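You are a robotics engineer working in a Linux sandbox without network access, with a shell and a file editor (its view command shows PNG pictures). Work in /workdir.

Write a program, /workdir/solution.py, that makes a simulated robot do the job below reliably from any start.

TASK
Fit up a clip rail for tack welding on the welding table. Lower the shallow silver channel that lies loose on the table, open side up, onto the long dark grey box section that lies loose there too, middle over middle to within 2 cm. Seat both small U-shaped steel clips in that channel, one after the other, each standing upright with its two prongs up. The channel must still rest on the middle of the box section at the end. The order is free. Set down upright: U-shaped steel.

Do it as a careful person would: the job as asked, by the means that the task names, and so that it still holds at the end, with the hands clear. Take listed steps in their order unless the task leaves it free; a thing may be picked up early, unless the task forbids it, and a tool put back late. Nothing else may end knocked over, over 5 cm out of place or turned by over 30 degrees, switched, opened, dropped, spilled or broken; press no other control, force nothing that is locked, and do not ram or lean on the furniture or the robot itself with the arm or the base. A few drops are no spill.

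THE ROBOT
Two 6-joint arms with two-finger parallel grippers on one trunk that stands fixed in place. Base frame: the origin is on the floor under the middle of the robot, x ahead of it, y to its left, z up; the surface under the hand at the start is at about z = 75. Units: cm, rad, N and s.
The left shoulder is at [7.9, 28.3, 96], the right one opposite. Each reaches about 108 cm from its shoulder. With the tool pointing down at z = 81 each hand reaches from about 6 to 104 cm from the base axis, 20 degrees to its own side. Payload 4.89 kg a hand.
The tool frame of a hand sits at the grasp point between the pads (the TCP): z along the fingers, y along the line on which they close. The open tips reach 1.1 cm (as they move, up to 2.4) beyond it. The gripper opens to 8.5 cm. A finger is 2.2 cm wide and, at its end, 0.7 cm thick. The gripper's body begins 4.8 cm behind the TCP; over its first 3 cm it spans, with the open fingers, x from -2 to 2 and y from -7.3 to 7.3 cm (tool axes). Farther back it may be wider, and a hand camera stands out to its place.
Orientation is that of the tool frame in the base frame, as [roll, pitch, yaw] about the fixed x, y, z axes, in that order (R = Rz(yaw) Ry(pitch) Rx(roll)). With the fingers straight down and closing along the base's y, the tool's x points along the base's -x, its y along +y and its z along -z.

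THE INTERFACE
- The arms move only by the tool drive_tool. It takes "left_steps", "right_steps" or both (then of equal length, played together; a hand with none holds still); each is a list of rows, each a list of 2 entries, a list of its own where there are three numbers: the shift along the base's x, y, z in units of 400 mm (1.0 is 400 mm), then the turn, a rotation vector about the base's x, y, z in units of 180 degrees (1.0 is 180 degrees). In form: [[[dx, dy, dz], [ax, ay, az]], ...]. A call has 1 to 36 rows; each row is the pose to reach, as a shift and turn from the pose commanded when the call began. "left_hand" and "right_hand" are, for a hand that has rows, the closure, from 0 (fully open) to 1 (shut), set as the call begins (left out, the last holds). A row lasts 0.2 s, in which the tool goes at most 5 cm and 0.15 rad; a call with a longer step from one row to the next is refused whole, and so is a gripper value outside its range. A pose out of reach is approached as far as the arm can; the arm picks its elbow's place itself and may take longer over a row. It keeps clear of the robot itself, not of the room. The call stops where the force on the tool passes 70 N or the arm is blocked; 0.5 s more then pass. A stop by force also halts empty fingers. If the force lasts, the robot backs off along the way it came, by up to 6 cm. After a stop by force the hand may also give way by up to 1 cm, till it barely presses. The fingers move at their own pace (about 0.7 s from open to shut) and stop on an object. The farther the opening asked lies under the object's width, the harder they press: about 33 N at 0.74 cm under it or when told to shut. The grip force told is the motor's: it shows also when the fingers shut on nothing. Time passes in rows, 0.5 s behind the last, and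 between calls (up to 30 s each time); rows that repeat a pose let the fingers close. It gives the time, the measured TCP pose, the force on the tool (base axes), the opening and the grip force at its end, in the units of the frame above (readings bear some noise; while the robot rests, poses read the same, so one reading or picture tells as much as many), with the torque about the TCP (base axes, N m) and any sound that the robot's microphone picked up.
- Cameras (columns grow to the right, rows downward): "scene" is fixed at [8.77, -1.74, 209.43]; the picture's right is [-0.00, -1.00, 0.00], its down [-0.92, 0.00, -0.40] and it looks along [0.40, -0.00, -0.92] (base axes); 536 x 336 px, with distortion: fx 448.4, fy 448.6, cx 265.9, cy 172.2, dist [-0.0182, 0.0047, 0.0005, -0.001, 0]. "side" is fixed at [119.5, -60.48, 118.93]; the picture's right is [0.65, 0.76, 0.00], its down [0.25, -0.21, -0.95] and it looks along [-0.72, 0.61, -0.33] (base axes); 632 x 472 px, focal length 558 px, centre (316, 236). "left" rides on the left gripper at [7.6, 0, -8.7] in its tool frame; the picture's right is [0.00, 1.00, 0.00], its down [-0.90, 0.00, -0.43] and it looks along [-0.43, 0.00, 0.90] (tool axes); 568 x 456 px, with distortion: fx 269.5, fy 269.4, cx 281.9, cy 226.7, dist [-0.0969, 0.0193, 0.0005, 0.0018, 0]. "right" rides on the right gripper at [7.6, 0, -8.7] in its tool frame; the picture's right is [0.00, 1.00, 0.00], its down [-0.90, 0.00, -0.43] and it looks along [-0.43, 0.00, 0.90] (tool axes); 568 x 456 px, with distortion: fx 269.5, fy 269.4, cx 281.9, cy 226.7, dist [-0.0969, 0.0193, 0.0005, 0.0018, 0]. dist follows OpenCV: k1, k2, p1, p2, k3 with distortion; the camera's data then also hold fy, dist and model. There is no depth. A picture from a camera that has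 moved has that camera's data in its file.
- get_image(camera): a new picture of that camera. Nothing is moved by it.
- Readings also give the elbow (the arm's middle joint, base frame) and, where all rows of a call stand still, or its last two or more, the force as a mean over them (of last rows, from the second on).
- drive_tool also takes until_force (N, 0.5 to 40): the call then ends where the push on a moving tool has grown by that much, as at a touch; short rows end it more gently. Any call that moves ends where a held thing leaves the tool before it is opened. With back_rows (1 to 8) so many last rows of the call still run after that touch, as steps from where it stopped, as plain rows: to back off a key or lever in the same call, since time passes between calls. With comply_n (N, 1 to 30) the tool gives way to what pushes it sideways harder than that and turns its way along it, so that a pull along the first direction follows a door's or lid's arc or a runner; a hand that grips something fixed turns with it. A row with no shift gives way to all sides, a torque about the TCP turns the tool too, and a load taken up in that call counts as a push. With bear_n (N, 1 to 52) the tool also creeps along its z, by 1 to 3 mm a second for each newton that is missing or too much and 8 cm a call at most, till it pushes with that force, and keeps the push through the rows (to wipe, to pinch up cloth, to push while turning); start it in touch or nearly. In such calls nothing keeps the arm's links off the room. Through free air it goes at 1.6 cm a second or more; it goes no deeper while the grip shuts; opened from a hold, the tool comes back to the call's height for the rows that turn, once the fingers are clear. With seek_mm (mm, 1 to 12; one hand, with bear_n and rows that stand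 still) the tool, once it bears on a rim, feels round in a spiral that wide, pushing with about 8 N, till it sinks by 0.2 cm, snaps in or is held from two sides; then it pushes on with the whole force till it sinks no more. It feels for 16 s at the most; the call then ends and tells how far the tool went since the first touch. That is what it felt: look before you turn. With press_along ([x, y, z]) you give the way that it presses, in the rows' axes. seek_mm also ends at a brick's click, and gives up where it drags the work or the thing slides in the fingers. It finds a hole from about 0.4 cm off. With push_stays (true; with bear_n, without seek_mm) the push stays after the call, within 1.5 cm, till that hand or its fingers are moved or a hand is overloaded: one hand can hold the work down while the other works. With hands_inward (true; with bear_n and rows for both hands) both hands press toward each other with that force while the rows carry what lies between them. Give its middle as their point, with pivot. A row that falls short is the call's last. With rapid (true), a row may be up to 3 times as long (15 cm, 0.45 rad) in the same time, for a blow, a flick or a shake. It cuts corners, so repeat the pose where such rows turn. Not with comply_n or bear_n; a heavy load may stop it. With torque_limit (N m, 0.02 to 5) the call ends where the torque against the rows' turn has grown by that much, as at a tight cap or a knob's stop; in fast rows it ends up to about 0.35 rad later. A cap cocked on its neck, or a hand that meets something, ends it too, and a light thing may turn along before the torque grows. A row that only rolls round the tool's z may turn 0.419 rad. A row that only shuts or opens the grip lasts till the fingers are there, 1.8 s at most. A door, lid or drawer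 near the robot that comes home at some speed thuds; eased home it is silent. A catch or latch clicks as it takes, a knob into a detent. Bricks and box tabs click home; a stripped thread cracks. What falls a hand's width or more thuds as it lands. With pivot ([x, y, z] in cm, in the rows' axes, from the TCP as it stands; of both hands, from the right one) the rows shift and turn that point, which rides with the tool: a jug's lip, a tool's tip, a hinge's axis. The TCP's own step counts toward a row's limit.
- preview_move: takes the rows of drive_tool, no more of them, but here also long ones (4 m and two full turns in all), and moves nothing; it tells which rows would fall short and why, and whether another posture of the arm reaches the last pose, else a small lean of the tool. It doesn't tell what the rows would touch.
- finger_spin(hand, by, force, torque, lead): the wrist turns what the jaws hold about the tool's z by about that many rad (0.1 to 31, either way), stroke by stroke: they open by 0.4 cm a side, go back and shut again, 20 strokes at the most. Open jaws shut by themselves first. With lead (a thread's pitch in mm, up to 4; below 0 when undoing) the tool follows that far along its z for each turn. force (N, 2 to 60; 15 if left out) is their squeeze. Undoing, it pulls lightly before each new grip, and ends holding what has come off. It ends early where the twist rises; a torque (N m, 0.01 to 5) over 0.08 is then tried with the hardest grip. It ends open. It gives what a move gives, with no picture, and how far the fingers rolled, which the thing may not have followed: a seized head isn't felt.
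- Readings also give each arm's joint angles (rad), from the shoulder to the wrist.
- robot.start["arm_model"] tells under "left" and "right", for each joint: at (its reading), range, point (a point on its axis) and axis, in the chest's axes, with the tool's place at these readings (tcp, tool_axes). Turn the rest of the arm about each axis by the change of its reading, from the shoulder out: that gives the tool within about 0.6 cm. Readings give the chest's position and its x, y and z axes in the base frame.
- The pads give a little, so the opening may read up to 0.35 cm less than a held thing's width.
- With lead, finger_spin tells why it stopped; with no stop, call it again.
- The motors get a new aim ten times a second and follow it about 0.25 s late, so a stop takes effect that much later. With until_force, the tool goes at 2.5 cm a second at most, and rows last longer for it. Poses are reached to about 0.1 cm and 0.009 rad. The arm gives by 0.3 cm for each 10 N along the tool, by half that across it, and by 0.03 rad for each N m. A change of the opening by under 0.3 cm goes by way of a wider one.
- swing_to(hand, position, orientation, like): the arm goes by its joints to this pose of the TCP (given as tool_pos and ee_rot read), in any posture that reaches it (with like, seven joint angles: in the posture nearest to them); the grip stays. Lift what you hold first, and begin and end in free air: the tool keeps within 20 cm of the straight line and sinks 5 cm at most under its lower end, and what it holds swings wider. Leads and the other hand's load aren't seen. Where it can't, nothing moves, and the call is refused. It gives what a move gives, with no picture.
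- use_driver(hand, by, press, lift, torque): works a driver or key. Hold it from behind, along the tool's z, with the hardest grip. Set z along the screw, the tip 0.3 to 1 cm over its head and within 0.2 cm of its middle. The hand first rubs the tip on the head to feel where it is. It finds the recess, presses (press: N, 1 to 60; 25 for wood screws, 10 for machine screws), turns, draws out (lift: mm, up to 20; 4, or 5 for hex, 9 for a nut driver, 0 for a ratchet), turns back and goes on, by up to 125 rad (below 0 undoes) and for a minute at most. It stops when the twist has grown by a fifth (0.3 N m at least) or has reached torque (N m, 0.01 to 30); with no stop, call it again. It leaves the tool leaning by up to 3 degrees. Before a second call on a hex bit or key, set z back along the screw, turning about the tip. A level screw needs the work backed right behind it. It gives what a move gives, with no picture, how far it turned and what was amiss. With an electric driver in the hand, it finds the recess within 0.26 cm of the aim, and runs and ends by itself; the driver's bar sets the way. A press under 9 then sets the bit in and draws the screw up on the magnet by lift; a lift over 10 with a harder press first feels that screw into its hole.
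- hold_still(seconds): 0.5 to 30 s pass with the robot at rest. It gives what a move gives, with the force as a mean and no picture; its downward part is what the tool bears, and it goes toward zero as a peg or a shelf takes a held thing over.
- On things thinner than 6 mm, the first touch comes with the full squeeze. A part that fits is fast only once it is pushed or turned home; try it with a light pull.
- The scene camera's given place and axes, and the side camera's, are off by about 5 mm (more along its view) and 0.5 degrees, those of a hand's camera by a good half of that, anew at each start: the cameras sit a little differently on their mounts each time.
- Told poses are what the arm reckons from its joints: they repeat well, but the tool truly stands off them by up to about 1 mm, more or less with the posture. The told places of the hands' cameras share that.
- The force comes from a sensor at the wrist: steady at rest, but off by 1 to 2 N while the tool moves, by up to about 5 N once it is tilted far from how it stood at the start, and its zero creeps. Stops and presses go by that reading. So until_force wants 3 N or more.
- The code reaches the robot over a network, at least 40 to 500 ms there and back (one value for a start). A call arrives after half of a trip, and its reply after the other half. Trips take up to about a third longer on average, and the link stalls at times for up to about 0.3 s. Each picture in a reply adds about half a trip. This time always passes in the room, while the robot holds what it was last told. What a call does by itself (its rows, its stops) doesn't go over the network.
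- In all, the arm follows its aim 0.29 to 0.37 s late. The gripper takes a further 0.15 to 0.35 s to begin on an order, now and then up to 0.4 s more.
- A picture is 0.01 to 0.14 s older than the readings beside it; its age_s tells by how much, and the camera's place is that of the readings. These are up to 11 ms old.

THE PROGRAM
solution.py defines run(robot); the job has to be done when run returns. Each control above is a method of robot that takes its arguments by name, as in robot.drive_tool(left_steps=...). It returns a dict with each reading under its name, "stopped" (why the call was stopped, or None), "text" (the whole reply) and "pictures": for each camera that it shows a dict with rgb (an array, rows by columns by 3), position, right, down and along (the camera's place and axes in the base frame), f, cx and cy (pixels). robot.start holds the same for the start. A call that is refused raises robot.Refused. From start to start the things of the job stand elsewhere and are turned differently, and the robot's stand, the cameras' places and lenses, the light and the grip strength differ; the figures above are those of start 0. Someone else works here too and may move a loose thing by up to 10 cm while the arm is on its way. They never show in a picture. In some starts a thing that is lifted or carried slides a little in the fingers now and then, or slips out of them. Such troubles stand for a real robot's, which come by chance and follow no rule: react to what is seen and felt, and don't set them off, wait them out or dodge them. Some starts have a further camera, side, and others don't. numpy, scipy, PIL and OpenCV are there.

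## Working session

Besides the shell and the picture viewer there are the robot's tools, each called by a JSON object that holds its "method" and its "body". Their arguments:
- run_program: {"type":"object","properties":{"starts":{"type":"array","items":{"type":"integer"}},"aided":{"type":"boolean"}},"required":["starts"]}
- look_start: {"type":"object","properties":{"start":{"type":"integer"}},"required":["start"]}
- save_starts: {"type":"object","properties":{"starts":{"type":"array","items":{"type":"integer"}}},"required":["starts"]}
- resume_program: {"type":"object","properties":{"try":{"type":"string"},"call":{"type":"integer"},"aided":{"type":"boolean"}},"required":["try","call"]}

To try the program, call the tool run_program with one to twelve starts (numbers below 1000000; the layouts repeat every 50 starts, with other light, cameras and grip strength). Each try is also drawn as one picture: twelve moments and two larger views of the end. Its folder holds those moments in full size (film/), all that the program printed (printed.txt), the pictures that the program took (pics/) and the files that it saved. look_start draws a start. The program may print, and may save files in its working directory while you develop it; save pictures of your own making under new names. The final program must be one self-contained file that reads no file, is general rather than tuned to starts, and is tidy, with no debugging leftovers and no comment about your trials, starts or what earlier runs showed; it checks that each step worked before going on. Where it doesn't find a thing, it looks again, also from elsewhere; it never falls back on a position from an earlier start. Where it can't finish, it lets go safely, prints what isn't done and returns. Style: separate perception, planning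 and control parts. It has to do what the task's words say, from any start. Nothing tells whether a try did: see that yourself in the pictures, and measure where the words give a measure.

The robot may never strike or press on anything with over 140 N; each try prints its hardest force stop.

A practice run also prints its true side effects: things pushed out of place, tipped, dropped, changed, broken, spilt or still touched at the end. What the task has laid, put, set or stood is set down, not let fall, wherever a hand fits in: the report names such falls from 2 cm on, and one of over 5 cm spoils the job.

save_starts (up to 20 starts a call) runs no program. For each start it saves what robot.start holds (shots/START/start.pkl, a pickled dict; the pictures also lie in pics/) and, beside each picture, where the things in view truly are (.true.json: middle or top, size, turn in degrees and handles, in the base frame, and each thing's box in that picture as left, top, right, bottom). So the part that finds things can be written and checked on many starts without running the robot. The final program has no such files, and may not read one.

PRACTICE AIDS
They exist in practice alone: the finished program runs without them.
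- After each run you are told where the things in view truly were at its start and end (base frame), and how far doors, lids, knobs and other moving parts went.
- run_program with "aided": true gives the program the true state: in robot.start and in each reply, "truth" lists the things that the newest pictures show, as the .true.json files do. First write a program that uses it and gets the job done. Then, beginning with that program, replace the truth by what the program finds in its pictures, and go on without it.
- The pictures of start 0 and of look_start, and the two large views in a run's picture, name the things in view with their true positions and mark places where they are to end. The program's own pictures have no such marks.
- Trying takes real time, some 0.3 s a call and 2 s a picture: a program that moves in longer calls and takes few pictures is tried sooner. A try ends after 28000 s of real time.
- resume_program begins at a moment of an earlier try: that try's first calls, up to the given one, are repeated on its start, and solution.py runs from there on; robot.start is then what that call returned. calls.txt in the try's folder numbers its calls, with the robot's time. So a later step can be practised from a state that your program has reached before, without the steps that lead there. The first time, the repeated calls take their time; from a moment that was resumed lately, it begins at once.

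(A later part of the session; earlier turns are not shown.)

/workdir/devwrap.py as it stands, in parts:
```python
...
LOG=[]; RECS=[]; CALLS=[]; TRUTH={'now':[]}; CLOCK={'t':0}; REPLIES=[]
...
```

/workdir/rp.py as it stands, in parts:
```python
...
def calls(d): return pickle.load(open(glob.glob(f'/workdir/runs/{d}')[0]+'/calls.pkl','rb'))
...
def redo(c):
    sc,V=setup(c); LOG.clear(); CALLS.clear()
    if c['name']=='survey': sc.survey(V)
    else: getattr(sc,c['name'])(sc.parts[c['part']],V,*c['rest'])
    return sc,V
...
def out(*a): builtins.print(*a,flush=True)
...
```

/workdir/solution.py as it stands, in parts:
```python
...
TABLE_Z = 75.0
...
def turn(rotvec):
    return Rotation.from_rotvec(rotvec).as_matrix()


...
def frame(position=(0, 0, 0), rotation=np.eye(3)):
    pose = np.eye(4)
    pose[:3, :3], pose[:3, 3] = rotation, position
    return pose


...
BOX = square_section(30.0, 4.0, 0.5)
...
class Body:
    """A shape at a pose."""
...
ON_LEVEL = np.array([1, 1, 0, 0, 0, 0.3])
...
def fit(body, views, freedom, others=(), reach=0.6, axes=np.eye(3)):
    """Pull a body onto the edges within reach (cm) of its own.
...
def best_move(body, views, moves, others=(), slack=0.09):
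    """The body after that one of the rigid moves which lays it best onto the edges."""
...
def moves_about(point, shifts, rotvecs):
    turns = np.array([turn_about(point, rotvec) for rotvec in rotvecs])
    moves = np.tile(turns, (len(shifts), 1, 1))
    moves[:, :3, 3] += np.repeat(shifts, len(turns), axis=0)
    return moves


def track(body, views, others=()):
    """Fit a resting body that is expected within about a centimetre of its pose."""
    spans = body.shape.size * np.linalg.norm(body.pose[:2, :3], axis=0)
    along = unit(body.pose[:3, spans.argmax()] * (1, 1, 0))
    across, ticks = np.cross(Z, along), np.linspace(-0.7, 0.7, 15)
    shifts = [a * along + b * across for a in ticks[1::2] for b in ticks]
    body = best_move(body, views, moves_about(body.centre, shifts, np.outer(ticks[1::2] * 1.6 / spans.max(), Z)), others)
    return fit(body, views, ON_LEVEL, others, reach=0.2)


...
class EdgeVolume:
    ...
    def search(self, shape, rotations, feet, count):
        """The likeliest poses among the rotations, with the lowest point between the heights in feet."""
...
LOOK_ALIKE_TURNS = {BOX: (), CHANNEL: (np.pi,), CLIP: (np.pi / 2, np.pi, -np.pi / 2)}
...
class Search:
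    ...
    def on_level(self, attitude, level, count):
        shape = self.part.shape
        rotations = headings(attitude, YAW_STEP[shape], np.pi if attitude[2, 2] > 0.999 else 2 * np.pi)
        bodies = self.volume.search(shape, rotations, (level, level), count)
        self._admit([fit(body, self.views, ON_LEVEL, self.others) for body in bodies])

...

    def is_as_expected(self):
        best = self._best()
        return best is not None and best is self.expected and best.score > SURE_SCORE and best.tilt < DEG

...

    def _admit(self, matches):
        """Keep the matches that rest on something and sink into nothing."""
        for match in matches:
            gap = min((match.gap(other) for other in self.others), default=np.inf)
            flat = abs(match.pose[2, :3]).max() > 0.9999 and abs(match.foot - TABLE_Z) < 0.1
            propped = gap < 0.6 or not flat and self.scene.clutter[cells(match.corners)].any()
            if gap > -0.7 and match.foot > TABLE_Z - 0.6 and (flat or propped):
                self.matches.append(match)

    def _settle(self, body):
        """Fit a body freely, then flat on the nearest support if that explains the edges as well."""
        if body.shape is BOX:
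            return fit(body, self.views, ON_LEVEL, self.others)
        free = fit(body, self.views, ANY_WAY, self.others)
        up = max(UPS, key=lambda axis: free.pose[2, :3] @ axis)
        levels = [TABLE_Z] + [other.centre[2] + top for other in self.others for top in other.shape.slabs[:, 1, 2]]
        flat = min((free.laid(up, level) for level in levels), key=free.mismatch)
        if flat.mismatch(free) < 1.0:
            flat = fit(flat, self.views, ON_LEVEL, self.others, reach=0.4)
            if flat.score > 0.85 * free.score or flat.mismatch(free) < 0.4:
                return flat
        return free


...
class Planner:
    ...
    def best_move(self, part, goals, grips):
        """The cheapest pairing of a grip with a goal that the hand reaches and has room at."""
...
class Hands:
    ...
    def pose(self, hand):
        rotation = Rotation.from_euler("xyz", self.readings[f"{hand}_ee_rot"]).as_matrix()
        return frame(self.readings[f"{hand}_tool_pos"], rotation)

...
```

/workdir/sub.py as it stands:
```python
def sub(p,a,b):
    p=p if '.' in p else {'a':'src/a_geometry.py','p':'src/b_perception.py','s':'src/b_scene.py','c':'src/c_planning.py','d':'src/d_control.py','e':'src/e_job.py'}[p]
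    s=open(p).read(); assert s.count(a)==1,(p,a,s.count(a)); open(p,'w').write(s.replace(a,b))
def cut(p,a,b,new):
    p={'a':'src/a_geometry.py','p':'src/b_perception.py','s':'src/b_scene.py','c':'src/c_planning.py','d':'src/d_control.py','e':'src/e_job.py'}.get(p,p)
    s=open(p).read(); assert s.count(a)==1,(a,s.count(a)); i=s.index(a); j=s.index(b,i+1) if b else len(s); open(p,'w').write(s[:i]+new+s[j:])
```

```bash
cd /workdir && cat src/d_control.py src/e_job.py
```

```text
# ---------------------------------------------------------------------------------------------
# Control
# ---------------------------------------------------------------------------------------------

ROW_SHIFT, ROW_TURN, ROWS_PER_CALL = 4.6, 0.135, 22
TOUCH_FORCE = 6.0


class Setback(Exception):
    """A step did not go as planned; the job has to look and plan again."""


def separation(a, b):
    """Distance and angle between two poses."""
    return np.linalg.norm(a[:3, 3] - b[:3, 3]), np.linalg.norm(rotvec_of(a[:3, :3] @ b[:3, :3].T))


def subdivided(start, path, step):
    """A path with poses put in so that each is one row from the last."""
    poses = []
    for a, b in zip([start] + path, path):
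        shift, rotvec = b[:3, 3] - a[:3, 3], rotvec_of(b[:3, :3] @ a[:3, :3].T)
        count = int(max(np.linalg.norm(shift) / step, np.linalg.norm(rotvec) / ROW_TURN)) + 1
        poses += [frame(a[:3, 3] + share * shift, turn(share * rotvec) @ a[:3, :3])
                  for share in np.arange(1, count + 1) / count]
    return poses


class Hands:
    """The two hands: their motions, their grips and their cameras."""

    def __init__(self, robot):
        self.robot, self.readings = robot, robot.start
        self.mount_errors = {hand: np.zeros(3) for hand in HANDS}

    def pose(self, hand):
        rotation = Rotation.from_euler("xyz", self.readings[f"{hand}_ee_rot"]).as_matrix()
        return frame(self.readings[f"{hand}_tool_pos"], rotation)

    def opening(self, hand):
        return round(float(np.clip(self.readings[f"{hand}_opening"], 0, MAX_OPENING)), 1)

    def holds(self, hand, width):
        return max(width - 0.5, 0.15) < self.opening(hand) < width + 0.5

    def picture(self, hand):
        return View(self.robot.get_image(camera=hand)["pictures"][hand]), self.pose(hand)

    def corrected(self, hand, view, tool):
        """A view with its camera's true place, less what the fingers hide."""
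        view.camera = shifted(view.camera, tool[:3, :3] @ self.mount_errors[hand])
        return view.behind(Body(gripper_shape(self.opening(hand)), tool))

    def look(self, hand):
        other = Body(gripper_shape(self.opening(OTHER[hand])), self.pose(OTHER[hand]))
        return self.corrected(hand, *self.picture(hand)).behind(other)

    def _drive(self, paths, opening, **options):
        """One call of the drive; tells whether it ran to its end."""
        for hand, path in paths.items():
            start = self.pose(hand)
            options[f"{hand}_steps"] = [[((pose[:3, 3] - start[:3, 3]) / 40).tolist(),
                                         (rotvec_of(pose[:3, :3] @ start[:3, :3].T) / np.pi).tolist()] for pose in path]
            if opening is not None:
                options[f"{hand}_hand"] = float(np.clip(1 - opening / MAX_OPENING, 0, 1))
        try:
            self.readings = self.robot.drive_tool(**options)
        except self.robot.Refused as refusal:
            raise Setback(f"a move was refused ({refusal})") from refusal
        return not self.readings["stopped"]

    def follow(self, paths, opening=None, step=ROW_SHIFT):
        """Take one hand or both along paths through free air."""
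        rows = {hand: subdivided(self.pose(hand), path, step) for hand, path in paths.items()}
        count = max(map(len, rows.values())) + 1
        rows = {hand: path + path[-1:] * (count - len(path)) for hand, path in rows.items()}
        for indices in np.array_split(np.arange(count), -(-count // ROWS_PER_CALL)):
            leg = {hand: [path[i] for i in indices] for hand, path in rows.items()}
            if not self._drive(leg, opening):
                raise Setback(self.readings["stopped"])
            for hand, path in leg.items():
                distance, angle = separation(self.pose(hand), path[-1])
                if distance > 1.0 or angle > 0.06:
                    raise Setback(f"the {hand} hand fell short of its pose")

    def feel_to(self, hand, goal, step):
        """Move straight to a pose, but only up to a touch; tells whether there was one."""
        path = subdivided(self.pose(hand), [goal], max(step, separation(self.pose(hand), goal)[0] / 30))
        return not self._drive({hand: path}, None, until_force=TOUCH_FORCE)

    def grip(self, hand, opening):
        self._drive({hand: [self.pose(hand)]}, opening)


# ---------------------------------------------------------------------------------------------
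# The job
# ---------------------------------------------------------------------------------------------

MAX_STEPS, MAX_STRIKES = 60, 2


class Job:
    """Looks, moves one part, checks the result, and so on until the rail is fitted up."""

    def __init__(self, robot):
        self.hands, self.scene = Hands(robot), Scene()
        self.planner = Planner(robot.start, self.scene)
        self.strikes = dict.fromkeys(self.scene.parts, 0)
        self.inspected = False

    def run(self):
        for _ in range(MAX_STEPS):
            try:
                if not self.step():
                    break
            except Setback as setback:
                print(f"Looking again: {setback}.")
        self.report()

    def step(self):
        """Do the next thing that is needed; tells whether there was one."""
        scene = self.scene
        parts = [part for part in scene.parts if self.strikes[part] < MAX_STRIKES]
        missing = [part for part in parts if not part.found]
        loose = [clip for clip in scene.clips if clip in parts and not scene.is_seated(clip)]
        if scene.clutter is None:
            self.survey()
        elif scene.box not in parts or scene.channel not in parts:
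            return False
        elif missing:
            self.seek(missing[0])
        elif not scene.channel_is_centred():
            self.transfer(scene.channel)
        elif not self.inspected:
            self.inspect()
        elif loose:
            self.transfer(min(loose, key=scene.channel.gap))
        else:
            return False
        return True

    def report(self):
        undone = [f"a {part.name} was not found" for part in self.scene.parts if not part.found]
        if not self.scene.channel_is_centred():
            undone.append("the channel does not rest on the middle of the box section")
        undone += ["a clip is not seated in the channel" for clip in self.scene.clips if not self.scene.is_seated(clip)]
        if not undone and not self.inspected:
            undone.append("the rail has not been checked")
        print("Not done: " + "; ".join(undone) + "." if undone else "The clip rail is fitted up.")

    def travel(self, hand, goal):
        """Take an empty hand to a pose, opening it on the way."""
        self.hands.follow({hand: self.planner.route(hand, self.hands.pose(hand), goal, MAX_OPENING)}, MAX_OPENING)

    def make_room(self, hand, poses):
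        """Have the other hand stand by, clear of this hand's poses."""
        idle = OTHER[hand]
        aside = self.planner.stand_by(idle, [self.hands.pose(hand), *poses])
        distance, angle = separation(self.hands.pose(idle), aside)
        if distance > 3 or angle > 0.15:
            self.travel(idle, aside)

    def survey(self):
        pictures = {hand: [] for hand in HANDS}
        for station in self.planner.survey_stations():
            self.hands.follow({hand: [pose] for hand, pose in station.items()}, MAX_OPENING)
            for hand in HANDS:
                pictures[hand].append(self.hands.picture(hand))
        self.hands.mount_errors = {hand: mount_error(pictures[hand], MAX_OPENING) for hand in HANDS}
        self.scene.survey([self.hands.corrected(hand, *picture) for hand in HANDS for picture in pictures[hand]])

    def look_around(self, place, parts):
        """Examine parts in close views of a place; tells whether all were found."""
        views = []
        for hand, poses in self.planner.tours(place):
            if poses:
                if separation(self.hands.pose(hand), poses[-1])[1] < separation(self.hands.pose(hand), poses[0])[1]:
                    poses.reverse()
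                self.make_room(hand, poses)
                for pose in poses:
                    self.travel(hand, pose)
                    views.append(self.hands.look(hand))
                parts = [part for part in parts if not self.scene.examine(part, views, place)]
                if not parts:
                    return True
        return False

    def seek(self, part):
        if not any(self.look_around(place, [part]) for place in self.planner.search_places(part)):
            self.strikes[part] += 1

    def inspect(self):
        """Check the box section and all that lies on it."""
        box = self.scene.box
        self.look_around(box.centre + 2 * Z, [box] + [part for part in self.scene.others(box) if box.gap(part) < 3])
        self.inspected = True

    def confirm(self, part, hand, tolerance):
        """Refine a part's pose in a close view; if it is not in its place, it has to be sought."""
        before = Body(part.shape, part.pose)
        if not self.scene.confirm(part, [self.hands.look(hand)]) or part.mismatch(before) > tolerance:
            part.found = False
            raise Setback(f"the {part.name} is not where it was")

    def transfer(self, part):
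        move = self.planner.next_move(part)
        if move is None:
            self.strikes[part] += 1
            part.found = self.strikes[part] >= MAX_STRIKES
            raise Setback(f"there is no safe way to move the {part.name} as it seems to lie")
        hover = backed(move.take, HOVER)
        self.planner.failed_takes.append(move.take)  # until the grip proves good
        self.make_room(move.hand, [hover, move.take, move.put])
        self.travel(move.hand, hover)
        self.confirm(move.part, move.hand, 1.2)
        try:
            self.pick(move)
            self.planner.failed_takes.pop()
            self.place(move)
        finally:
            self.inspected &= self.scene.box.gap(move.part) > 6
            self.let_go(move)

    def pick(self, move):
        hands, hand, part = self.hands, move.hand, move.part
        hands.follow({hand: [self.planner.arms[hand].nearest(move.poised)]}, move.bite.opening, step=2.5)
        self.confirm(part, hand, 0.9)
        hands.follow({hand: [self.planner.arms[hand].nearest(move.poised)]})
        hands.feel_to(hand, move.take, 0.5)
        if separation(hands.pose(hand), move.take)[0] < 0.6:
            hands.grip(hand, 0.0)
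        if not hands.holds(hand, move.bite.width):
            part.found = False
            raise Setback(f"the fingers did not get hold of the {part.name}")

    def place(self, move):
        """Bring a held part to its goal; if that is no longer to be had, to a free spot."""
        part, load = move.part, self.scene.load(move.part)
        grips = [(0.0, move.hand, move.bite)]
        self.ride(move, load)
        for attempt in range(8):
            self.carry(move, load)
            if not move.is_final or self.support_is_in_place(move, load):
                if self.set_down(move, load):
                    return
            supports = all(support.found for support in self.scene.parts[:2])
            again = move.is_final and supports and attempt < 4 and self.planner.best_move(
                part, self.planner.final_poses(part), grips)
            if again:
                again.is_final = True
            else:
                arm, up = self.planner.arms[move.hand], move.goal[2, :3]
                spots = self.planner.free_spots(part, up, lambda pose: separation(pose, move.goal)[0] > 6
                                                and arm.strain(pose @ move.bite.held) < np.inf)
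                again = self.planner.best_move(part, spots, grips)
            move = again or move
            self.make_room(move.hand, [move.put])
        raise Setback(f"there was no place to set the {part.name} down")

    def ride(self, move, load):
        """Let the poses of a load follow the hand, and check that it is still held."""
        motion = self.hands.pose(move.hand) @ inverse(move.bite.held) @ inverse(move.part.pose)
        for part in load:
            part.pose = motion @ part.pose
        if not self.hands.holds(move.hand, move.bite.width):
            for part in load:
                part.found = False
            raise Setback(f"the {move.part.name} slipped out of the fingers")

    def carry(self, move, load):
        hand, sliding = move.hand, move.bite.width < 1 or move.part.shape is BOX
        path = self.planner.route(hand, self.hands.pose(hand), move.put, move.bite.width, load, 0.4 if sliding else CLEARANCE)
        try:
            self.hands.follow({hand: path[:1]}, step=1.5)
            self.ride(move, load)
            self.hands.follow({hand: path[1:]}, step=3.0)
        finally:
            self.ride(move, load)

    def support_is_in_place(self, move, load):
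        """Look with both hands at what the held part is to rest on, and follow a small shift of it."""
        support = self.scene.box if move.part.shape is CHANNEL else self.scene.channel
        self.make_room(move.hand, [move.put])
        hidden = load + [Body(part.shape, shifted(part.pose, -0.8 * Z)) for part in load]
        views = [functools.reduce(View.behind, hidden, self.hands.look(hand)) for hand in HANDS]
        before = Body(support.shape, support.pose)
        if not self.scene.confirm(support, views, CHANCE_SCORE) or support.mismatch(before) > 1.2:
            return False
        if support.shape is BOX:
            support.pose = before.pose  # under the channel it shows only from afar
        move.goal = support.pose @ inverse(before.pose) @ move.goal
        return True

    def set_down(self, move, load):
        """Lower a held part till it touches; tells whether it did so at about the height of its goal."""
        hands, hand = self.hands, move.hand
        hands.follow({hand: [shifted(move.put, Z * (hands.pose(hand)[2, 3] - move.put[2, 3]))]})
        touched = hands.feel_to(hand, shifted(move.put, -1.0 * Z), 0.3)
        self.ride(move, load)
        if not touched or hands.pose(hand)[2, 3] - move.put[2, 3] > 0.8 * move.part.shape.size[2]:
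            return False
        motion = move.goal @ inverse(move.part.pose)
        for part in load:
            part.pose = motion @ part.pose
        hands.grip(hand, move.bite.opening - 0.5)
        return True

    def let_go(self, move):
        """Set down whatever is still held, open the fingers and draw them out."""
        hands, hand = self.hands, move.hand
        if hands.holds(hand, move.bite.width):
            move.part.found = False
            hands.feel_to(hand, shifted(hands.pose(hand), Z * (TABLE_Z - 1 - move.part.foot)), 0.4)
        if hands.opening(hand) < move.bite.opening - 0.9:
            hands.grip(hand, move.bite.opening - 0.5)
        hands.follow({hand: [self.planner.arms[hand].nearest(backed(hands.pose(hand), back)) for back in (2, 4, 6)]})


def run(robot):
    Job(robot).run()
```

```bash
cd /workdir && ./mk.sh && cat devwrap.py && cat rp.py && cat lg.py && cat sub.py && cat drops.py chdrops.py
```

```text
1415 solution.py


# ---- development wrapper ----
import pickle, time, traceback, builtins
LOG=[]; RECS=[]; CALLS=[]; TRUTH={'now':[]}; CLOCK={'t':0}; REPLIES=[]
def log(*a): LOG.append(f"{CLOCK['t']:6.1f} "+' '.join(map(str,a)))
def print(*a):
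    log('>>',*a); builtins.print(*[str(x)[:90] for x in a])
KEY={BOX:'box sec',CHANNEL:'channel',CLIP:'spacer'}
def terr(b):
    ts=[t for t in TRUTH['now'] if KEY[b.shape] in t['name']]
    if not ts or b.pose is None: return ''
    t=min(ts,key=lambda t:np.linalg.norm(t['centre']-b.centre))
    e=(b.centre-t['centre'])@b.pose[:3,:3]
    bad=' BAD' if np.linalg.norm(e)>0.6 or abs(b.tilt/DEG-t['tilt'])>8 else ''
    return f"err {e.round(2)} yaw {wrap(heading(b.pose[:3,0])/DEG-t['yaw'],180):.0f} tilt {b.tilt/DEG:.0f}/{t['tilt']}{bad}"
class Spy:
    def __init__(s,r):
        s.r=r; s.start=r.start; s.Refused=r.Refused; s.note(r.start)
    def note(s,rep):
        if rep.get('truth'): TRUTH['now']=[t for t in rep['truth'] if 'size' in t]
        if 'time' in rep: CLOCK['t']=rep['time']
        return rep
    def drive_tool(s,**k):
        rep=s.note(s.r.drive_tool(**k))
        if rep['stopped'] and 'as was asked' not in rep['stopped']: log('STOP',rep['stopped'][:150])
        return rep
    def get_image(s,**k):
        rep=s.note(s.r.get_image(**k)); return rep
def spy(cls,name,after):
    f=getattr(cls,name)
    def g(*a,**k):
        t=time.process_time(); r=f(*a,**k); after(a,r,time.process_time()-t); return r
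    setattr(cls,name,g)
def _conc(a,r,t):
    s=a[0]; b=s._best(); e=s.expected
    riv=[m for m in s.matches if b is None or m.mismatch(b)>1.0 or abs(m.tilt-b.tilt)>0.5]
    rv=max(riv,key=lambda m:m.merit) if riv else None
    import inspect
    log(' ',len(CALLS)-1,CALLS[-1]['name'],s.part.name[:4],len(s.views),'v',f'best {b.score:.2f}/{b.merit:.0f}' if b else 'NONE', ('exp' if b is e else f'(exp {e.score:.2f}/{e.merit:.0f})') if e else '', f'riv {rv.score:.2f}/{rv.merit:.0f}' if rv else '', terr(s.part))
spy(Search,'conclude',_conc)
def _mv(a,m,t):
    if m: log('MOVE',m.part.name,m.hand,'final' if m.is_final else 'spot','w',m.bite.width,f'cost {m.bite.cost:.1f}','from',m.part.centre.round(1),'to',m.goal[:3,3].round(1),'up',m.goal[2,:3].round(0),'ang',(a[0].arms[m.hand].angles(m.take)/DEG).round(),(a[0].arms[m.hand].angles(m.put)/DEG).round(),f'{t:.1f}s')
spy(Planner,'next_move',_mv)
spy(Job,'set_down',lambda a,r,t: log('  set_down',r,f'dz {a[0].hands.pose(a[1].hand)[2,3]-a[1].put[2,3]:.2f}',terr(a[1].part)))
spy(Job,'pick',lambda a,r,t: log('  picked',a[0].hands.opening(a[1].hand),a[0].hands.readings[a[1].hand+'_grip_force']))
_vi=View.__init__
def _init(s,pic): _vi(s,pic); s.pic=pic; s.masks=[]
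View.__init__=_init
def _beh(a,r,t): r.masks=a[0].masks+[(a[1].shape.slabs,a[1].pose)]
spy(View,'behind',_beh)
def record(name):
    f=getattr(Scene,name)
    def g(s,*a):
        views=a[0] if name=='survey' else a[1]
        CALLS.append(dict(name=name,t=CLOCK['t'],part=None if name=='survey' else s.parts.index(a[0]),rest=a[2:],state=[(p.pose,p.found) for p in s.parts],clutter=s.clutter,truth=TRUTH['now'],views=[(v.pic,v.camera,v.masks) for v in views]))
        return f(s,*a)
    setattr(Scene,name,g)
for n in ('survey','confirm','examine'): record(n)
PRELUDE=None
def run(robot):
    np.set_printoptions(suppress=True,linewidth=200)
    t0=time.process_time()
    try:
        job=Job(Spy(robot))
        if PRELUDE: PRELUDE(job)
        job.run()
    except Exception: log(traceback.format_exc()); builtins.print('EXC',traceback.format_exc()[-400:])
    finally:
        import resource
        T=TRUTH['now']
        if T:
            g=lambda k:[t for t in T if k in t['name']]; F=lambda t:frame(t['centre'],turn(Z*t['yaw']*DEG))
            try:
                bx,ch=g('box sec')[0],g('channel')[0]; o=apply(inverse(F(bx)),np.array(ch['centre'])); cl=[(apply(inverse(F(ch)),np.array(t['centre'])).round(1),t['tilt']) for t in g('spacer')]
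                ok=np.hypot(*o[:2])<1.6 and abs(o[2]-2.8)<0.2 and len(cl)==2 and all(abs(p[2]-1.6)<0.15 and t<3 for p,t in cl)
                log('RESULT','OK' if ok else 'FAIL',o.round(1),*[f'{p} {t}' for p,t in cl])
            except Exception: log('RESULT FAIL ?')
        log('cpu',round(time.process_time()-t0),'rss',resource.getrusage(0).ru_maxrss//1000)
        if not globals().get('REPLAY'):
            open('log.txt','w').write('\n'.join(LOG)+'\n')
            pickle.dump(CALLS,open('calls.pkl','wb'))
"""offline replay of recorded perception calls"""
import sys,glob,os,types
from mont import mont
exec(''.join(open('/workdir/src/'+f+'.py').read() for f in 'a_geometry b_perception b_scene c_planning d_control e_job'.split())+open('/workdir/devwrap.py').read())
np.set_printoptions(suppress=True,linewidth=200)
LAST={}
spy(Search,'conclude',lambda a,r,t: LAST.update(s=a[0]))
def calls(d): return pickle.load(open(glob.glob(f'/workdir/runs/{d}')[0]+'/calls.pkl','rb'))
_VC={}
def setup(c):
    sc=Scene(); sc.clutter=c['clutter']
    for p,(pose,f) in zip(sc.parts,c['state']): p.pose,p.found=pose,f
    V=[]
    for pic,cam,masks in c['views']:
        v=View(pic); v.camera=cam
        for sl,pose in masks: v=v.behind(Body(types.SimpleNamespace(slabs=sl),pose))
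        V.append(v)
    TRUTH['now']=c['truth']; CLOCK['t']=c['t']
    return sc,V
def redo(c):
    sc,V=setup(c); LOG.clear(); CALLS.clear()
    if c['name']=='survey': sc.survey(V)
    else: getattr(sc,c['name'])(sc.parts[c['part']],V,*c['rest'])
    return sc,V
def draw(v,im,b,col,sc=1,off=(0,0),others=()):
    for p in v.pixels(v.edges_of(b,others)[0]):
        q=(p+0.5-off)*sc-0.5
        if abs(q).max()<5000: cv2.circle(im,tuple(np.rint(q*16).astype(int)),12 if sc>1 else 6,col,-1,cv2.LINE_AA,4)
def tile(v,part,others,half=None,size=340,edges=False):
    im=(v.rgb*(0.6+0.4*v.clear[...,None])).astype(np.uint8) if not edges else np.dstack([(v.strength*255*(0.3+0.7*v.clear)).astype(np.uint8)]*3)
    if half is None:
        im=np.ascontiguousarray(im); draw(v,im,part,(255,0,0),1,(0,0),others); return im
    c=v.pixels(part.centre); r=int(half*v.scale(part.centre)); o=np.rint(c-r).astype(int); k=size/(2*r)
    im=cv2.resize(cv2.warpAffine(im,np.array([[1,0,-o[0]],[0,1,-o[1]]],float),(2*r,2*r)),(size,size),interpolation=cv2.INTER_CUBIC)
    if edges or half>6: draw(v,im,part,(255,0,0),k,o,others)
    return im
def out(*a): builtins.print(*a,flush=True)
if __name__=='__main__':
    ims=[]; half=float(os.environ['HALF']) if 'HALF' in os.environ else None
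    for a in sys.argv[1:]:
        d,i=a.split(':'); c=calls(d)[int(i)]; sc,V=redo(c); out(*LOG); s=LAST['s']
        ims+=[tile(v,s.part,s.others,half) for v in s.views]
        if half: ims+=[tile(v,s.part,s.others,half,edges=True) for v in s.views]
    mont(ims,int(os.environ.get('COLS',3 if half else 2)),'/workdir/v/rp.png')
import sys,glob,re,collections,numpy as np
S=collections.defaultdict(list)
for pat in sys.argv[1:]:
  for d in sorted(glob.glob(f'/workdir/runs/{pat}*')):
    L=open(d+'/log.txt').read().splitlines()
    print('==',d[14:],' '.join(l[7:] for l in L if 'RESULT' in l or ' cpu ' in l))
    for i,l in enumerate(L):
        if i and l[7:]==L[i-1][7:]: continue
        if re.search('BAD|NONE|Traceback|Error|False|STOP (?!.*left the tool)|>> (?!.*(fitted|slipped|not where it was))',l): print(l[:170])
        m=re.search(r'(survey|confirm|examine) (\w+) +(\d) v best ([\d.]+)/(-?\d+).*?(?:riv ([\d.]+)/(-?\d+)|$)',l)
        if m: S[m[1],m[2],m[3]].append([float(m[4]),float(m[5]),float(m[6] or 0),float(m[7] or 0)])
for k,v in sorted(S.items()):
    v=np.array(v); print(*k,len(v),'score',np.percentile(v[:,0],[0,10,50]).round(2),'merit',v[:,1].min(),'riv',np.percentile(v[:,2],[50,100]).round(2),'ratio',(v[:,3]/np.maximum(v[:,1],1)).max().round(2))
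def sub(p,a,b):
    p=p if '.' in p else {'a':'src/a_geometry.py','p':'src/b_perception.py','s':'src/b_scene.py','c':'src/c_planning.py','d':'src/d_control.py','e':'src/e_job.py'}[p]
    s=open(p).read(); assert s.count(a)==1,(p,a,s.count(a)); open(p,'w').write(s.replace(a,b))
def cut(p,a,b,new):
    p={'a':'src/a_geometry.py','p':'src/b_perception.py','s':'src/b_scene.py','c':'src/c_planning.py','d':'src/d_control.py','e':'src/e_job.py'}.get(p,p)
    s=open(p).read(); assert s.count(a)==1,(a,s.count(a)); i=s.index(a); j=s.index(b,i+1) if b else len(s); open(p,'w').write(s[:i]+new+s[j:])

# practice only: let parts fall in awkward places
def PRELUDE(job):
    rng=np.random.default_rng(int(abs(job.hands.readings['left_tool_pos'][0]*1000+job.hands.robot.start['pictures']['left']['f']*77)))
    left=dict(DROPS); carry=Job.carry
    def dropping(self,move,load):
        carry(self,move,load); sh=move.part.shape; h=move.hand
        if move.is_final and left.get(sh,0)>0 and rng.random()<0.8:
            left[sh]-=1; T=self.hands.pose(h); ac=self.scene.box.pose[:3,1]
            d=rng.choice([-1,1])*(rng.uniform(0.8,3.2) if sh is CLIP else rng.uniform(2,5)); yw=rng.uniform(-1,1)*rng.choice([0.15,0.8])
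            if abs(self.planner.arms[h].posture(T)[2]+yw)>2.8: yw=-yw
            self.hands.follow({h:[self.planner.arms[h].nearest(shifted(turn_about(T[:3,3],Z*yw)@T,ac*d-0.8*Z))]})
            self.ride(move,load)
            self.hands.grip(h,move.bite.width+0.8)
            self.hands.follow({h:[self.planner.arms[h].nearest(shifted(self.hands.pose(h),3*Z))]}); self.hands.grip(h,0)
            log(f'DROP d {d:.1f} yaw {yw:.2f}',[(t['centre'],t['yaw'],t['tilt']) for t in TRUTH['now'] if KEY[sh] in t['name']])
            self.ride(move,load)
    Job.carry=dropping
def print(*a): log('>>',*a)

# practice only: let parts fall in awkward places
def PRELUDE(job):
    rng=np.random.default_rng(int(abs(job.hands.readings['left_tool_pos'][0]*1000+job.hands.robot.start['pictures']['left']['f']*77)))
    left=dict(DROPS); carry=Job.carry
    def dropping(self,move,load):
        carry(self,move,load); sh=move.part.shape; h=move.hand
        if move.is_final and left.get(sh,0)>0 and True:
            left[sh]-=1; T=self.hands.pose(h); ac=self.scene.box.pose[:3,1]
            d=rng.choice([-1,1])*(rng.uniform(0.8,3.2) if sh is CLIP else rng.uniform(2,4.2)); yw=rng.choice([-1,1])*rng.choice([0.05,0.3,0.6,0.9])
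            if abs(self.planner.arms[h].posture(T)[2]+yw)>2.8: yw=-yw
            self.hands.follow({h:[self.planner.arms[h].nearest(shifted(turn_about(T[:3,3],Z*yw)@T,ac*d-0.8*Z))]})
            self.ride(move,load)
            self.hands.grip(h,move.bite.width+0.8)
            self.hands.follow({h:[self.planner.arms[h].nearest(shifted(self.hands.pose(h),3*Z))]}); self.hands.grip(h,0)
            log(f'DROP d {d:.1f} yaw {yw:.2f}',[(t['centre'],t['yaw'],t['tilt']) for t in TRUTH['now'] if KEY[sh] in t['name']])
            self.ride(move,load)
    Job.carry=dropping
def print(*a): log('>>',*a)
DROPS={CHANNEL:4}
_tr=Job.transfer
def _only(s,p):
    if p.shape is CLIP: s.strikes[p]=9
    else: _tr(s,p)
Job.transfer=_only
```

{"method": "run_program", "body": {"starts": [1,2,5,7]}}

```text
start 1: the program ran to its end; ended at 179 s after 92 calls; force stops 0; side effects: none; picture: runs/013_start1/film.png
truly, at the start (base frame, cm): 240 mm steel channel middle [83.7, -1.9, 75.8], turned -90.0 degrees; 300 mm box section offcut middle [63.5, 15.0, 77.0], turned 85.0 degrees; u-shaped spacer middle [72.1, 9.6, 77.1], turned 61.0 degrees; u-shaped spacer middle [46.4, -14.6, 77.1], turned 60.0 degrees; tube handle middle [78.3, -43.6, 76.4], turned -148.0 degrees
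truly, at the end (base frame, cm): 240 mm steel channel middle [63.5, 14.5, 79.8], turned -95.0 degrees; 300 mm box section offcut middle [63.5, 15.0, 77.0], turned 85.0 degrees; u-shaped spacer middle [63.7, 18.8, 81.4], turned -5.0 degrees; u-shaped spacer middle [62.9, 10.1, 81.4], turned -5.0 degrees; tube handle middle [78.3, -43.6, 76.4], turned -148.0 degrees; locking pliers middle [92.0, 30.7, 75.8], turned 167.0 degrees; locking pliers lever middle [94.0, 30.9, 75.8], turned to 0.0 degrees (shut 0.0, open 30.0)
truly, parts that move: locking pliers lever turns from 0 (shut) to 30 (open) degrees: 0 at the start, 0 to 0 on the way, 0 at the end; locking pliers lever turns from 0 (shut) to 30 (open) degrees: 0 at the start, 0 to 0 on the way, 0 at the end; locking pliers lever turns from 0 (shut) to 30 (open) degrees: 0 at the start, 0 to 0 on the way, 0 at the end; locking pliers lever turns from 0 (shut) to 30 (open) degrees: 0 at the start, 0 to 0 on the way, 0 at the end
Looking again: the channel is not where it was.
The clip rail is fitted up.

start 2: the program ran to its end; ended at 162 s after 92 calls; force stops 0; side effects: none; picture: runs/013_start2/film.png
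truly, at the start (base frame, cm): 240 mm steel channel middle [103.0, 10.9, 75.8], turned -90.0 degrees; 300 mm box section offcut middle [74.6, 19.7, 77.0], turned -89.0 degrees; u-shaped spacer middle [67.0, 20.0, 77.1], turned -139.0 degrees; u-shaped spacer middle [79.0, -9.8, 77.1], turned -70.0 degrees
truly, at the end (base frame, cm): 240 mm steel channel middle [74.6, 19.2, 79.8], turned -89.0 degrees; 300 mm box section offcut middle [74.6, 19.7, 77.0], turned -89.0 degrees; u-shaped spacer middle [74.3, 23.6, 81.4], turned -179.0 degrees; u-shaped spacer middle [74.6, 14.7, 81.4], turned 1.0 degrees; locking pliers middle [97.0, 30.7, 75.8], turned 167.0 degrees; locking pliers lever middle [99.0, 30.9, 75.8], turned to 0.0 degrees (shut 0.0, open 30.0)
truly, parts that move: locking pliers lever turns from 0 (shut) to 30 (open) degrees: 0 at the start, 0 to 0 on the way, 0 at the end; locking pliers lever turns from 0 (shut) to 30 (open) degrees: 0 at the start, 0 to 0 on the way, 0 at the end; locking pliers lever turns from 0 (shut) to 30 (open) degrees: 0 at the start, 0 to 0 on the way, 0 at the end; locking pliers lever turns from 0 (shut) to 30 (open) degrees: 0 at the start, 0 to 0 on the way, 0 at the end
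The clip rail is fitted up.

start 5: the program ran to its end; ended at 172 s after 93 calls; force stops 0; side effects: none; picture: runs/013_start5/film.png
truly, at the start (base frame, cm): 240 mm steel channel middle [98.8, -24.2, 75.8], turned -90.0 degrees; 300 mm box section offcut middle [59.5, 5.7, 77.0], turned -116.0 degrees; u-shaped spacer middle [71.5, 13.4, 77.1], turned 100.0 degrees; u-shaped spacer middle [56.1, -13.4, 77.1], turned 14.0 degrees; locking pliers middle [92.0, 25.7, 75.8], turned 167.0 degrees; locking pliers lever middle [94.0, 25.9, 75.8], turned to 0.0 degrees (shut 0.0, open 30.0); tube handle middle [78.3, -48.6, 76.4], turned -148.0 degrees
truly, at the end (base frame, cm): 240 mm steel channel middle [59.5, 5.6, 79.8], turned -116.0 degrees; 300 mm box section offcut middle [59.5, 5.7, 77.0], turned -116.0 degrees; u-shaped spacer middle [61.5, 9.6, 81.4], turned 154.0 degrees; u-shaped spacer middle [57.5, 1.7, 81.4], turned -26.0 degrees; tube handle middle [78.3, -48.6, 76.4], turned -148.0 degrees
truly, parts that move: locking pliers lever turns from 0 (shut) to 30 (open) degrees: 0 at the start, 0 to 0 on the way, 0 at the end; locking pliers lever turns from 0 (shut) to 30 (open) degrees: 0 at the start, 0 to 0 on the way, 0 at the end; locking pliers lever turns from 0 (shut) to 30 (open) degrees: 0 at the start, 0 to 0 on the way, 0 at the end
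The clip rail is fitted up.

start 7: the program ran to its end; ended at 193 s after 92 calls; force stops 0; side effects: none; picture: runs/013_start7/film.png
truly, at the start (base frame, cm): 240 mm steel channel middle [85.3, 9.6, 75.8], turned -90.0 degrees; 300 mm box section offcut middle [49.2, 2.8, 77.0], turned -73.0 degrees; u-shaped spacer middle [72.3, 11.0, 77.1], turned -125.0 degrees; u-shaped spacer middle [58.7, 1.9, 77.1], turned 8.0 degrees; tube tote handle middle [82.6, 68.1, 80.9], turned to 0.0 degrees (shut 0.0, open 95.0); locking pliers middle [92.0, 30.7, 75.8], turned 167.0 degrees; locking pliers lever middle [94.0, 30.9, 75.8], turned to 0.0 degrees (shut 0.0, open 30.0); tube handle middle [78.3, -43.6, 76.4], turned -148.0 degrees; locking pliers middle [99.5, 56.8, 75.8], turned 180.0 degrees
truly, at the end (base frame, cm): 240 mm steel channel middle [49.3, 2.4, 79.8], turned -73.0 degrees; 300 mm box section offcut middle [49.2, 2.8, 77.0], turned -73.0 degrees; u-shaped spacer middle [48.0, 6.8, 81.4], turned -163.0 degrees; u-shaped spacer middle [50.6, -2.2, 81.4], turned 17.0 degrees; tube handle middle [78.3, -43.6, 76.4], turned -148.0 degrees
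truly, parts that move: tube tote handle turns from 0 (shut) to 95 (open) degrees: 0 at the start, 0 to 0 on the way, 0 at the end; locking pliers lever turns from 0 (shut) to 30 (open) degrees: 0 at the start, 0 to 0 on the way, 0 at the end; locking pliers lever turns from 0 (shut) to 30 (open) degrees: 0 at the start, 0 to 0 on the way, 0 at the end; locking pliers lever turns from 0 (shut) to 30 (open) degrees: 0 at the start, 0 to 0 on the way, 0 at the end; locking pliers lever turns from 0 (shut) to 30 (open) degrees: 0 at the start, 0 to 0 on the way, 0 at the end
Looking again: the channel is not where it was.
The clip rail is fitted up.
```

View /workdir/runs/013_start7/film.png

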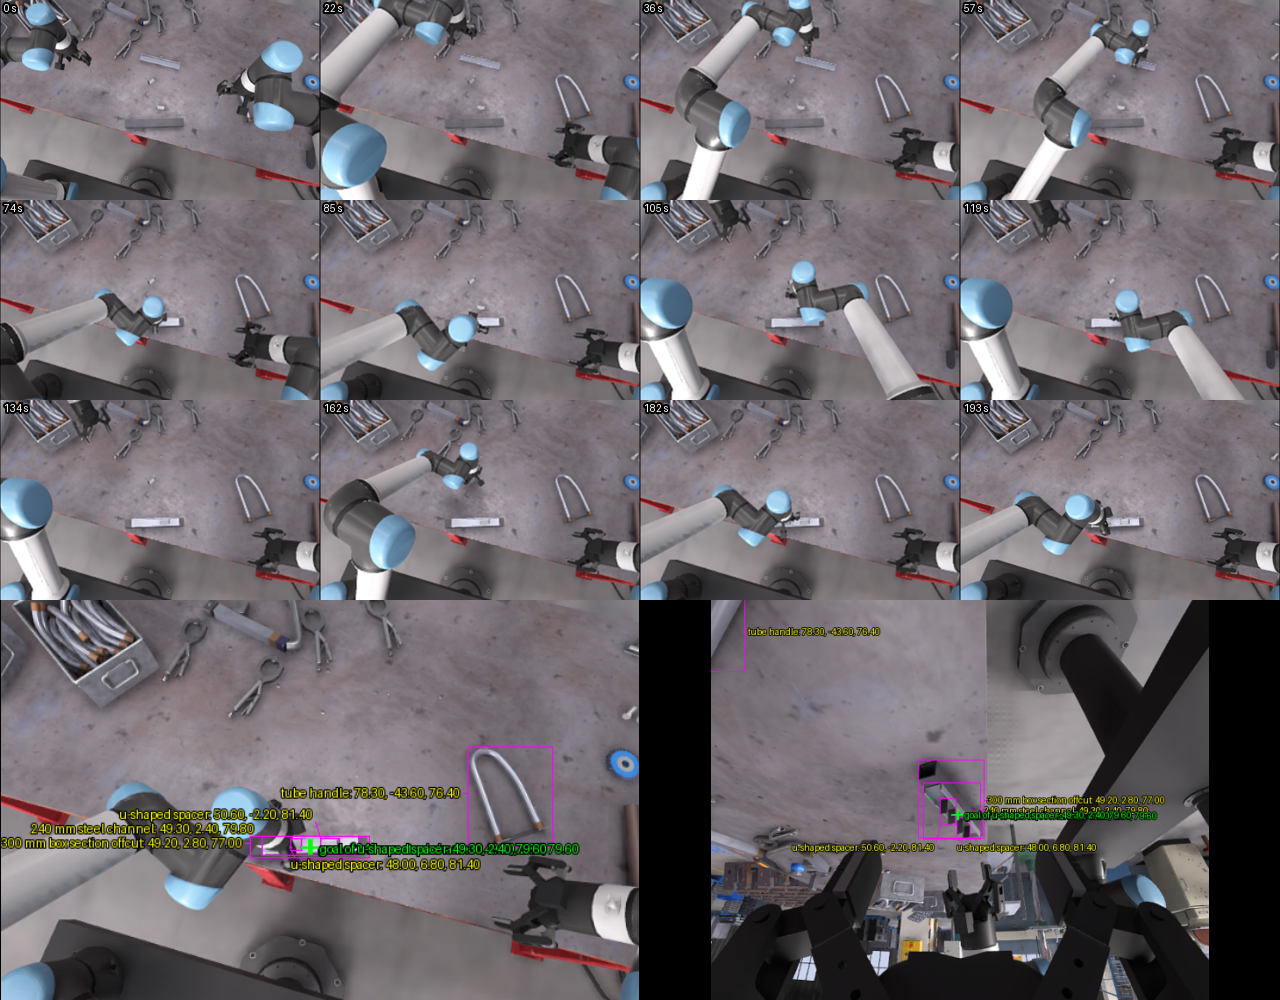

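```bash
cd /workdir && export OMP_NUM_THREADS=1 && cp solution.py v/solution_013.py && cp -r src v/src_013 && python3 - <<'E'
from sub import *
sub('p','''def track(body, views, others=()):''','''def slide(body, views, others=()):
    """A body slid along its length to where its ends fit best."""
    shifts = np.outer(np.linspace(-0.3, 0.3, 97) * body.shape.size[0], body.pose[:3, 0])
    return best_move(body, views, moves_about(body.centre, shifts, [np.zeros(3)]), others)


def track(body, views, others=()):''')
cut('s','''        bodies = self.volume.search(shape, rotations, (level, level), count)''','''    def is_as_expected''','''        self._consider(self.volume.search(shape, rotations, (level, level), count), self._fit_on_level)

    def in_space(self, rotations, rise):
        shape = self.part.shape
        self._consider(self.volume.search(shape, rotations, (TABLE_Z, TABLE_Z + rise), 16), self._settle)
        leaders = sorted(self.matches, key=self._rank)[-3:]
        self._consider([Body(shape, match.pose @ frame(rotation=turn(X * angle)))
                        for match in leaders for angle in LOOK_ALIKE_TURNS[shape]], self._settle)

''')
cut('s','''    def _admit(self, matches):''','''            gap = min(''','''    def _consider(self, bodies, refine):
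        """Refine rough poses, and keep those that rest on something and sink into nothing."""
        matches = sorted(map(refine, bodies), key=self._rank)
        for match in matches + [refine(slide(match, self.views, self.others)) for match in matches[-3:]]:
''')
sub('s','''    def _settle(self, body):''','''    def _fit_on_level(self, body):
        return fit(body, self.views, ON_LEVEL, self.others)

    def _settle(self, body):''')
sub('s','''        if body.shape is BOX:
            return fit(body, self.views, ON_LEVEL, self.others)''','''        if body.shape is BOX:
            return self._fit_on_level(body)''')
E
cat > reg.py <<'E'
"""replay all recorded perception calls; usage: reg.py out.txt pattern... (env ONLY=regex on 'name part')"""
import sys,re,multiprocessing as mp
from rp import *
def job(d):
    L=[]
    for i,c in enumerate(calls(d)):
        tag=c['name']+' '+(['box','chan','clip','clip'][c['part']] if c['part'] is not None else '')
        if not re.search(os.environ.get('ONLY',''),tag): continue
        t=time.process_time(); redo(c)
        L+=[f'{d}:{i} {l[11:]} [{time.process_time()-t:.0f}s]' for l in LOG]
    return L
if __name__=='__main__':
    ds=[os.path.basename(d) for p in sys.argv[2:] for d in sorted(glob.glob(f'/workdir/runs/{p}*')) if os.path.exists(d+'/calls.pkl')]
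    with mp.Pool(2,maxtasksperchild=1) as P: R=sum(P.map(job,ds,1),[])
    open(sys.argv[1],'w').write('\n'.join(R)+'\n')
    out(len(R),'calls'); out(*[l[:170] for l in R if re.search('BAD|NONE',l)],sep='\n') if 0 else [out(l[:170]) for l in R if re.search('BAD|NONE',l)]
E
ls runs; du -sh runs; time ONLY='chan|box' timeout 570 python3 reg.py v/r1.txt 012
```

```text
003_start0
004_start2
004_start34
004_start9
005_start1
005_start3
005_start4
005_start9
006_start10
006_start11
006_start15
006_start19
006_start2
006_start20
006_start28
006_start33
006_start34
006_start6
006_start7
006_start8
007_start0
007_start1
008_start0
008_start1
009_start0
009_start11
009_start15
009_start20
009_start3
009_start33
009_start4
009_start9
010_start10
010_start2
010_start5
010_start6
010_start7
010_start8
011_start8
012_start12
012_start13
012_start14
012_start16
012_start17
012_start18
013_start1
013_start2
013_start5
013_start7
1.7G	runs
88 calls
012_start12:6 examine chan 3 v best 0.44/806 (exp 0.04/-708) riv 0.19/200 err [-2.09  0.12 -0.  ] yaw 0 tilt 180/180 BAD [7s]
012_start12:7 examine chan 3 v best 0.40/667 exp riv 0.22/38 err [-1.91  0.12 -0.  ] yaw 0 tilt 180/180 BAD [7s]
012_start13:5 confirm chan 1 v best 0.46/597 (exp 0.01/-308) riv 0.45/582 err [-6.38 -0.12  0.  ] yaw 0 tilt 0/0 BAD [0s]
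012_start16:12 confirm chan 1 v best 0.41/497 exp  err [0.68 0.03 0.16] yaw -1 tilt 19/18 BAD [1s]
012_start16:19 confirm box  2 v best 0.57/181 exp riv 0.07/-70 err [ 0.45 -0.45  0.  ] yaw -1 tilt 0/0 BAD [1s]
012_start17:3 examine chan 3 v best 0.42/737 (exp 0.01/-865) riv 0.26/568 err [-0.03  0.02 -0.  ] yaw -1 tilt 180/0 BAD [8s]
012_start17:4 confirm chan 1 v best 0.40/481 exp riv 0.50/576 err [5.26 0.11 0.  ] yaw -0 tilt 0/0 BAD [0s]
012_start17:5 confirm chan 1 v best 0.31/409 exp riv 0.39/524 err [5.26 0.12 0.  ] yaw -0 tilt 0/0 BAD [0s]
012_start17:6 examine chan 3 v best 0.25/200 (exp 0.06/-559) riv 0.20/181 err [11.13  0.16 -0.  ] yaw -0 tilt 180/0 BAD [8s]
012_start17:7 examine chan 3 v best 0.29/333 exp riv 0.27/273 err [10.67  0.03 -0.  ] yaw -1 tilt 180/0 BAD [8s]
012_start18:3 examine chan 3 v NONE (exp 0.01/-829) riv 0.07/-132 err [0.03 2.91 8.68] yaw -17 tilt 0/0 BAD [7s]
012_start18:17 examine chan 3 v best 0.36/1096 (exp 0.07/-490) riv 0.34/950 err [-0.17 -0.19  0.76] yaw -1 tilt 21/0 BAD [8s]
012_start18:18 confirm chan 1 v best 0.35/313 exp riv 0.27/206 err [ 0.06 -0.45  0.67] yaw -1 tilt 21/0 BAD [0s]
012_start18:19 confirm chan 1 v best 0.36/434 exp riv 0.23/205 err [ 0.11 -0.44  0.67] yaw -1 tilt 21/0 BAD [0s]
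012_start18:22 examine chan 3 v best 0.44/1543 (exp 0.02/-779) riv 0.32/844 err [-0.4   0.07 -0.53] yaw -0 tilt 18/18 BAD [8s]
012_start18:24 confirm chan 1 v best 0.25/217 exp riv 0.22/102 err [ 0.49 -0.19 -0.7 ] yaw -1 tilt 18/18 BAD [1s]
012_start18:25 confirm box  2 v best 0.44/113 exp riv 0.26/58 err [0.33 0.73 0.  ] yaw -1 tilt 0/0 BAD [1s]
012_start18:26 examine box  3 v NONE (exp 0.17/28) riv 0.16/2 err [-0.17  0.39  0.  ] yaw -0 tilt 0/0 [1s]
real	2m8.232s
user	3m16.119s
sys	0m3.435s
```

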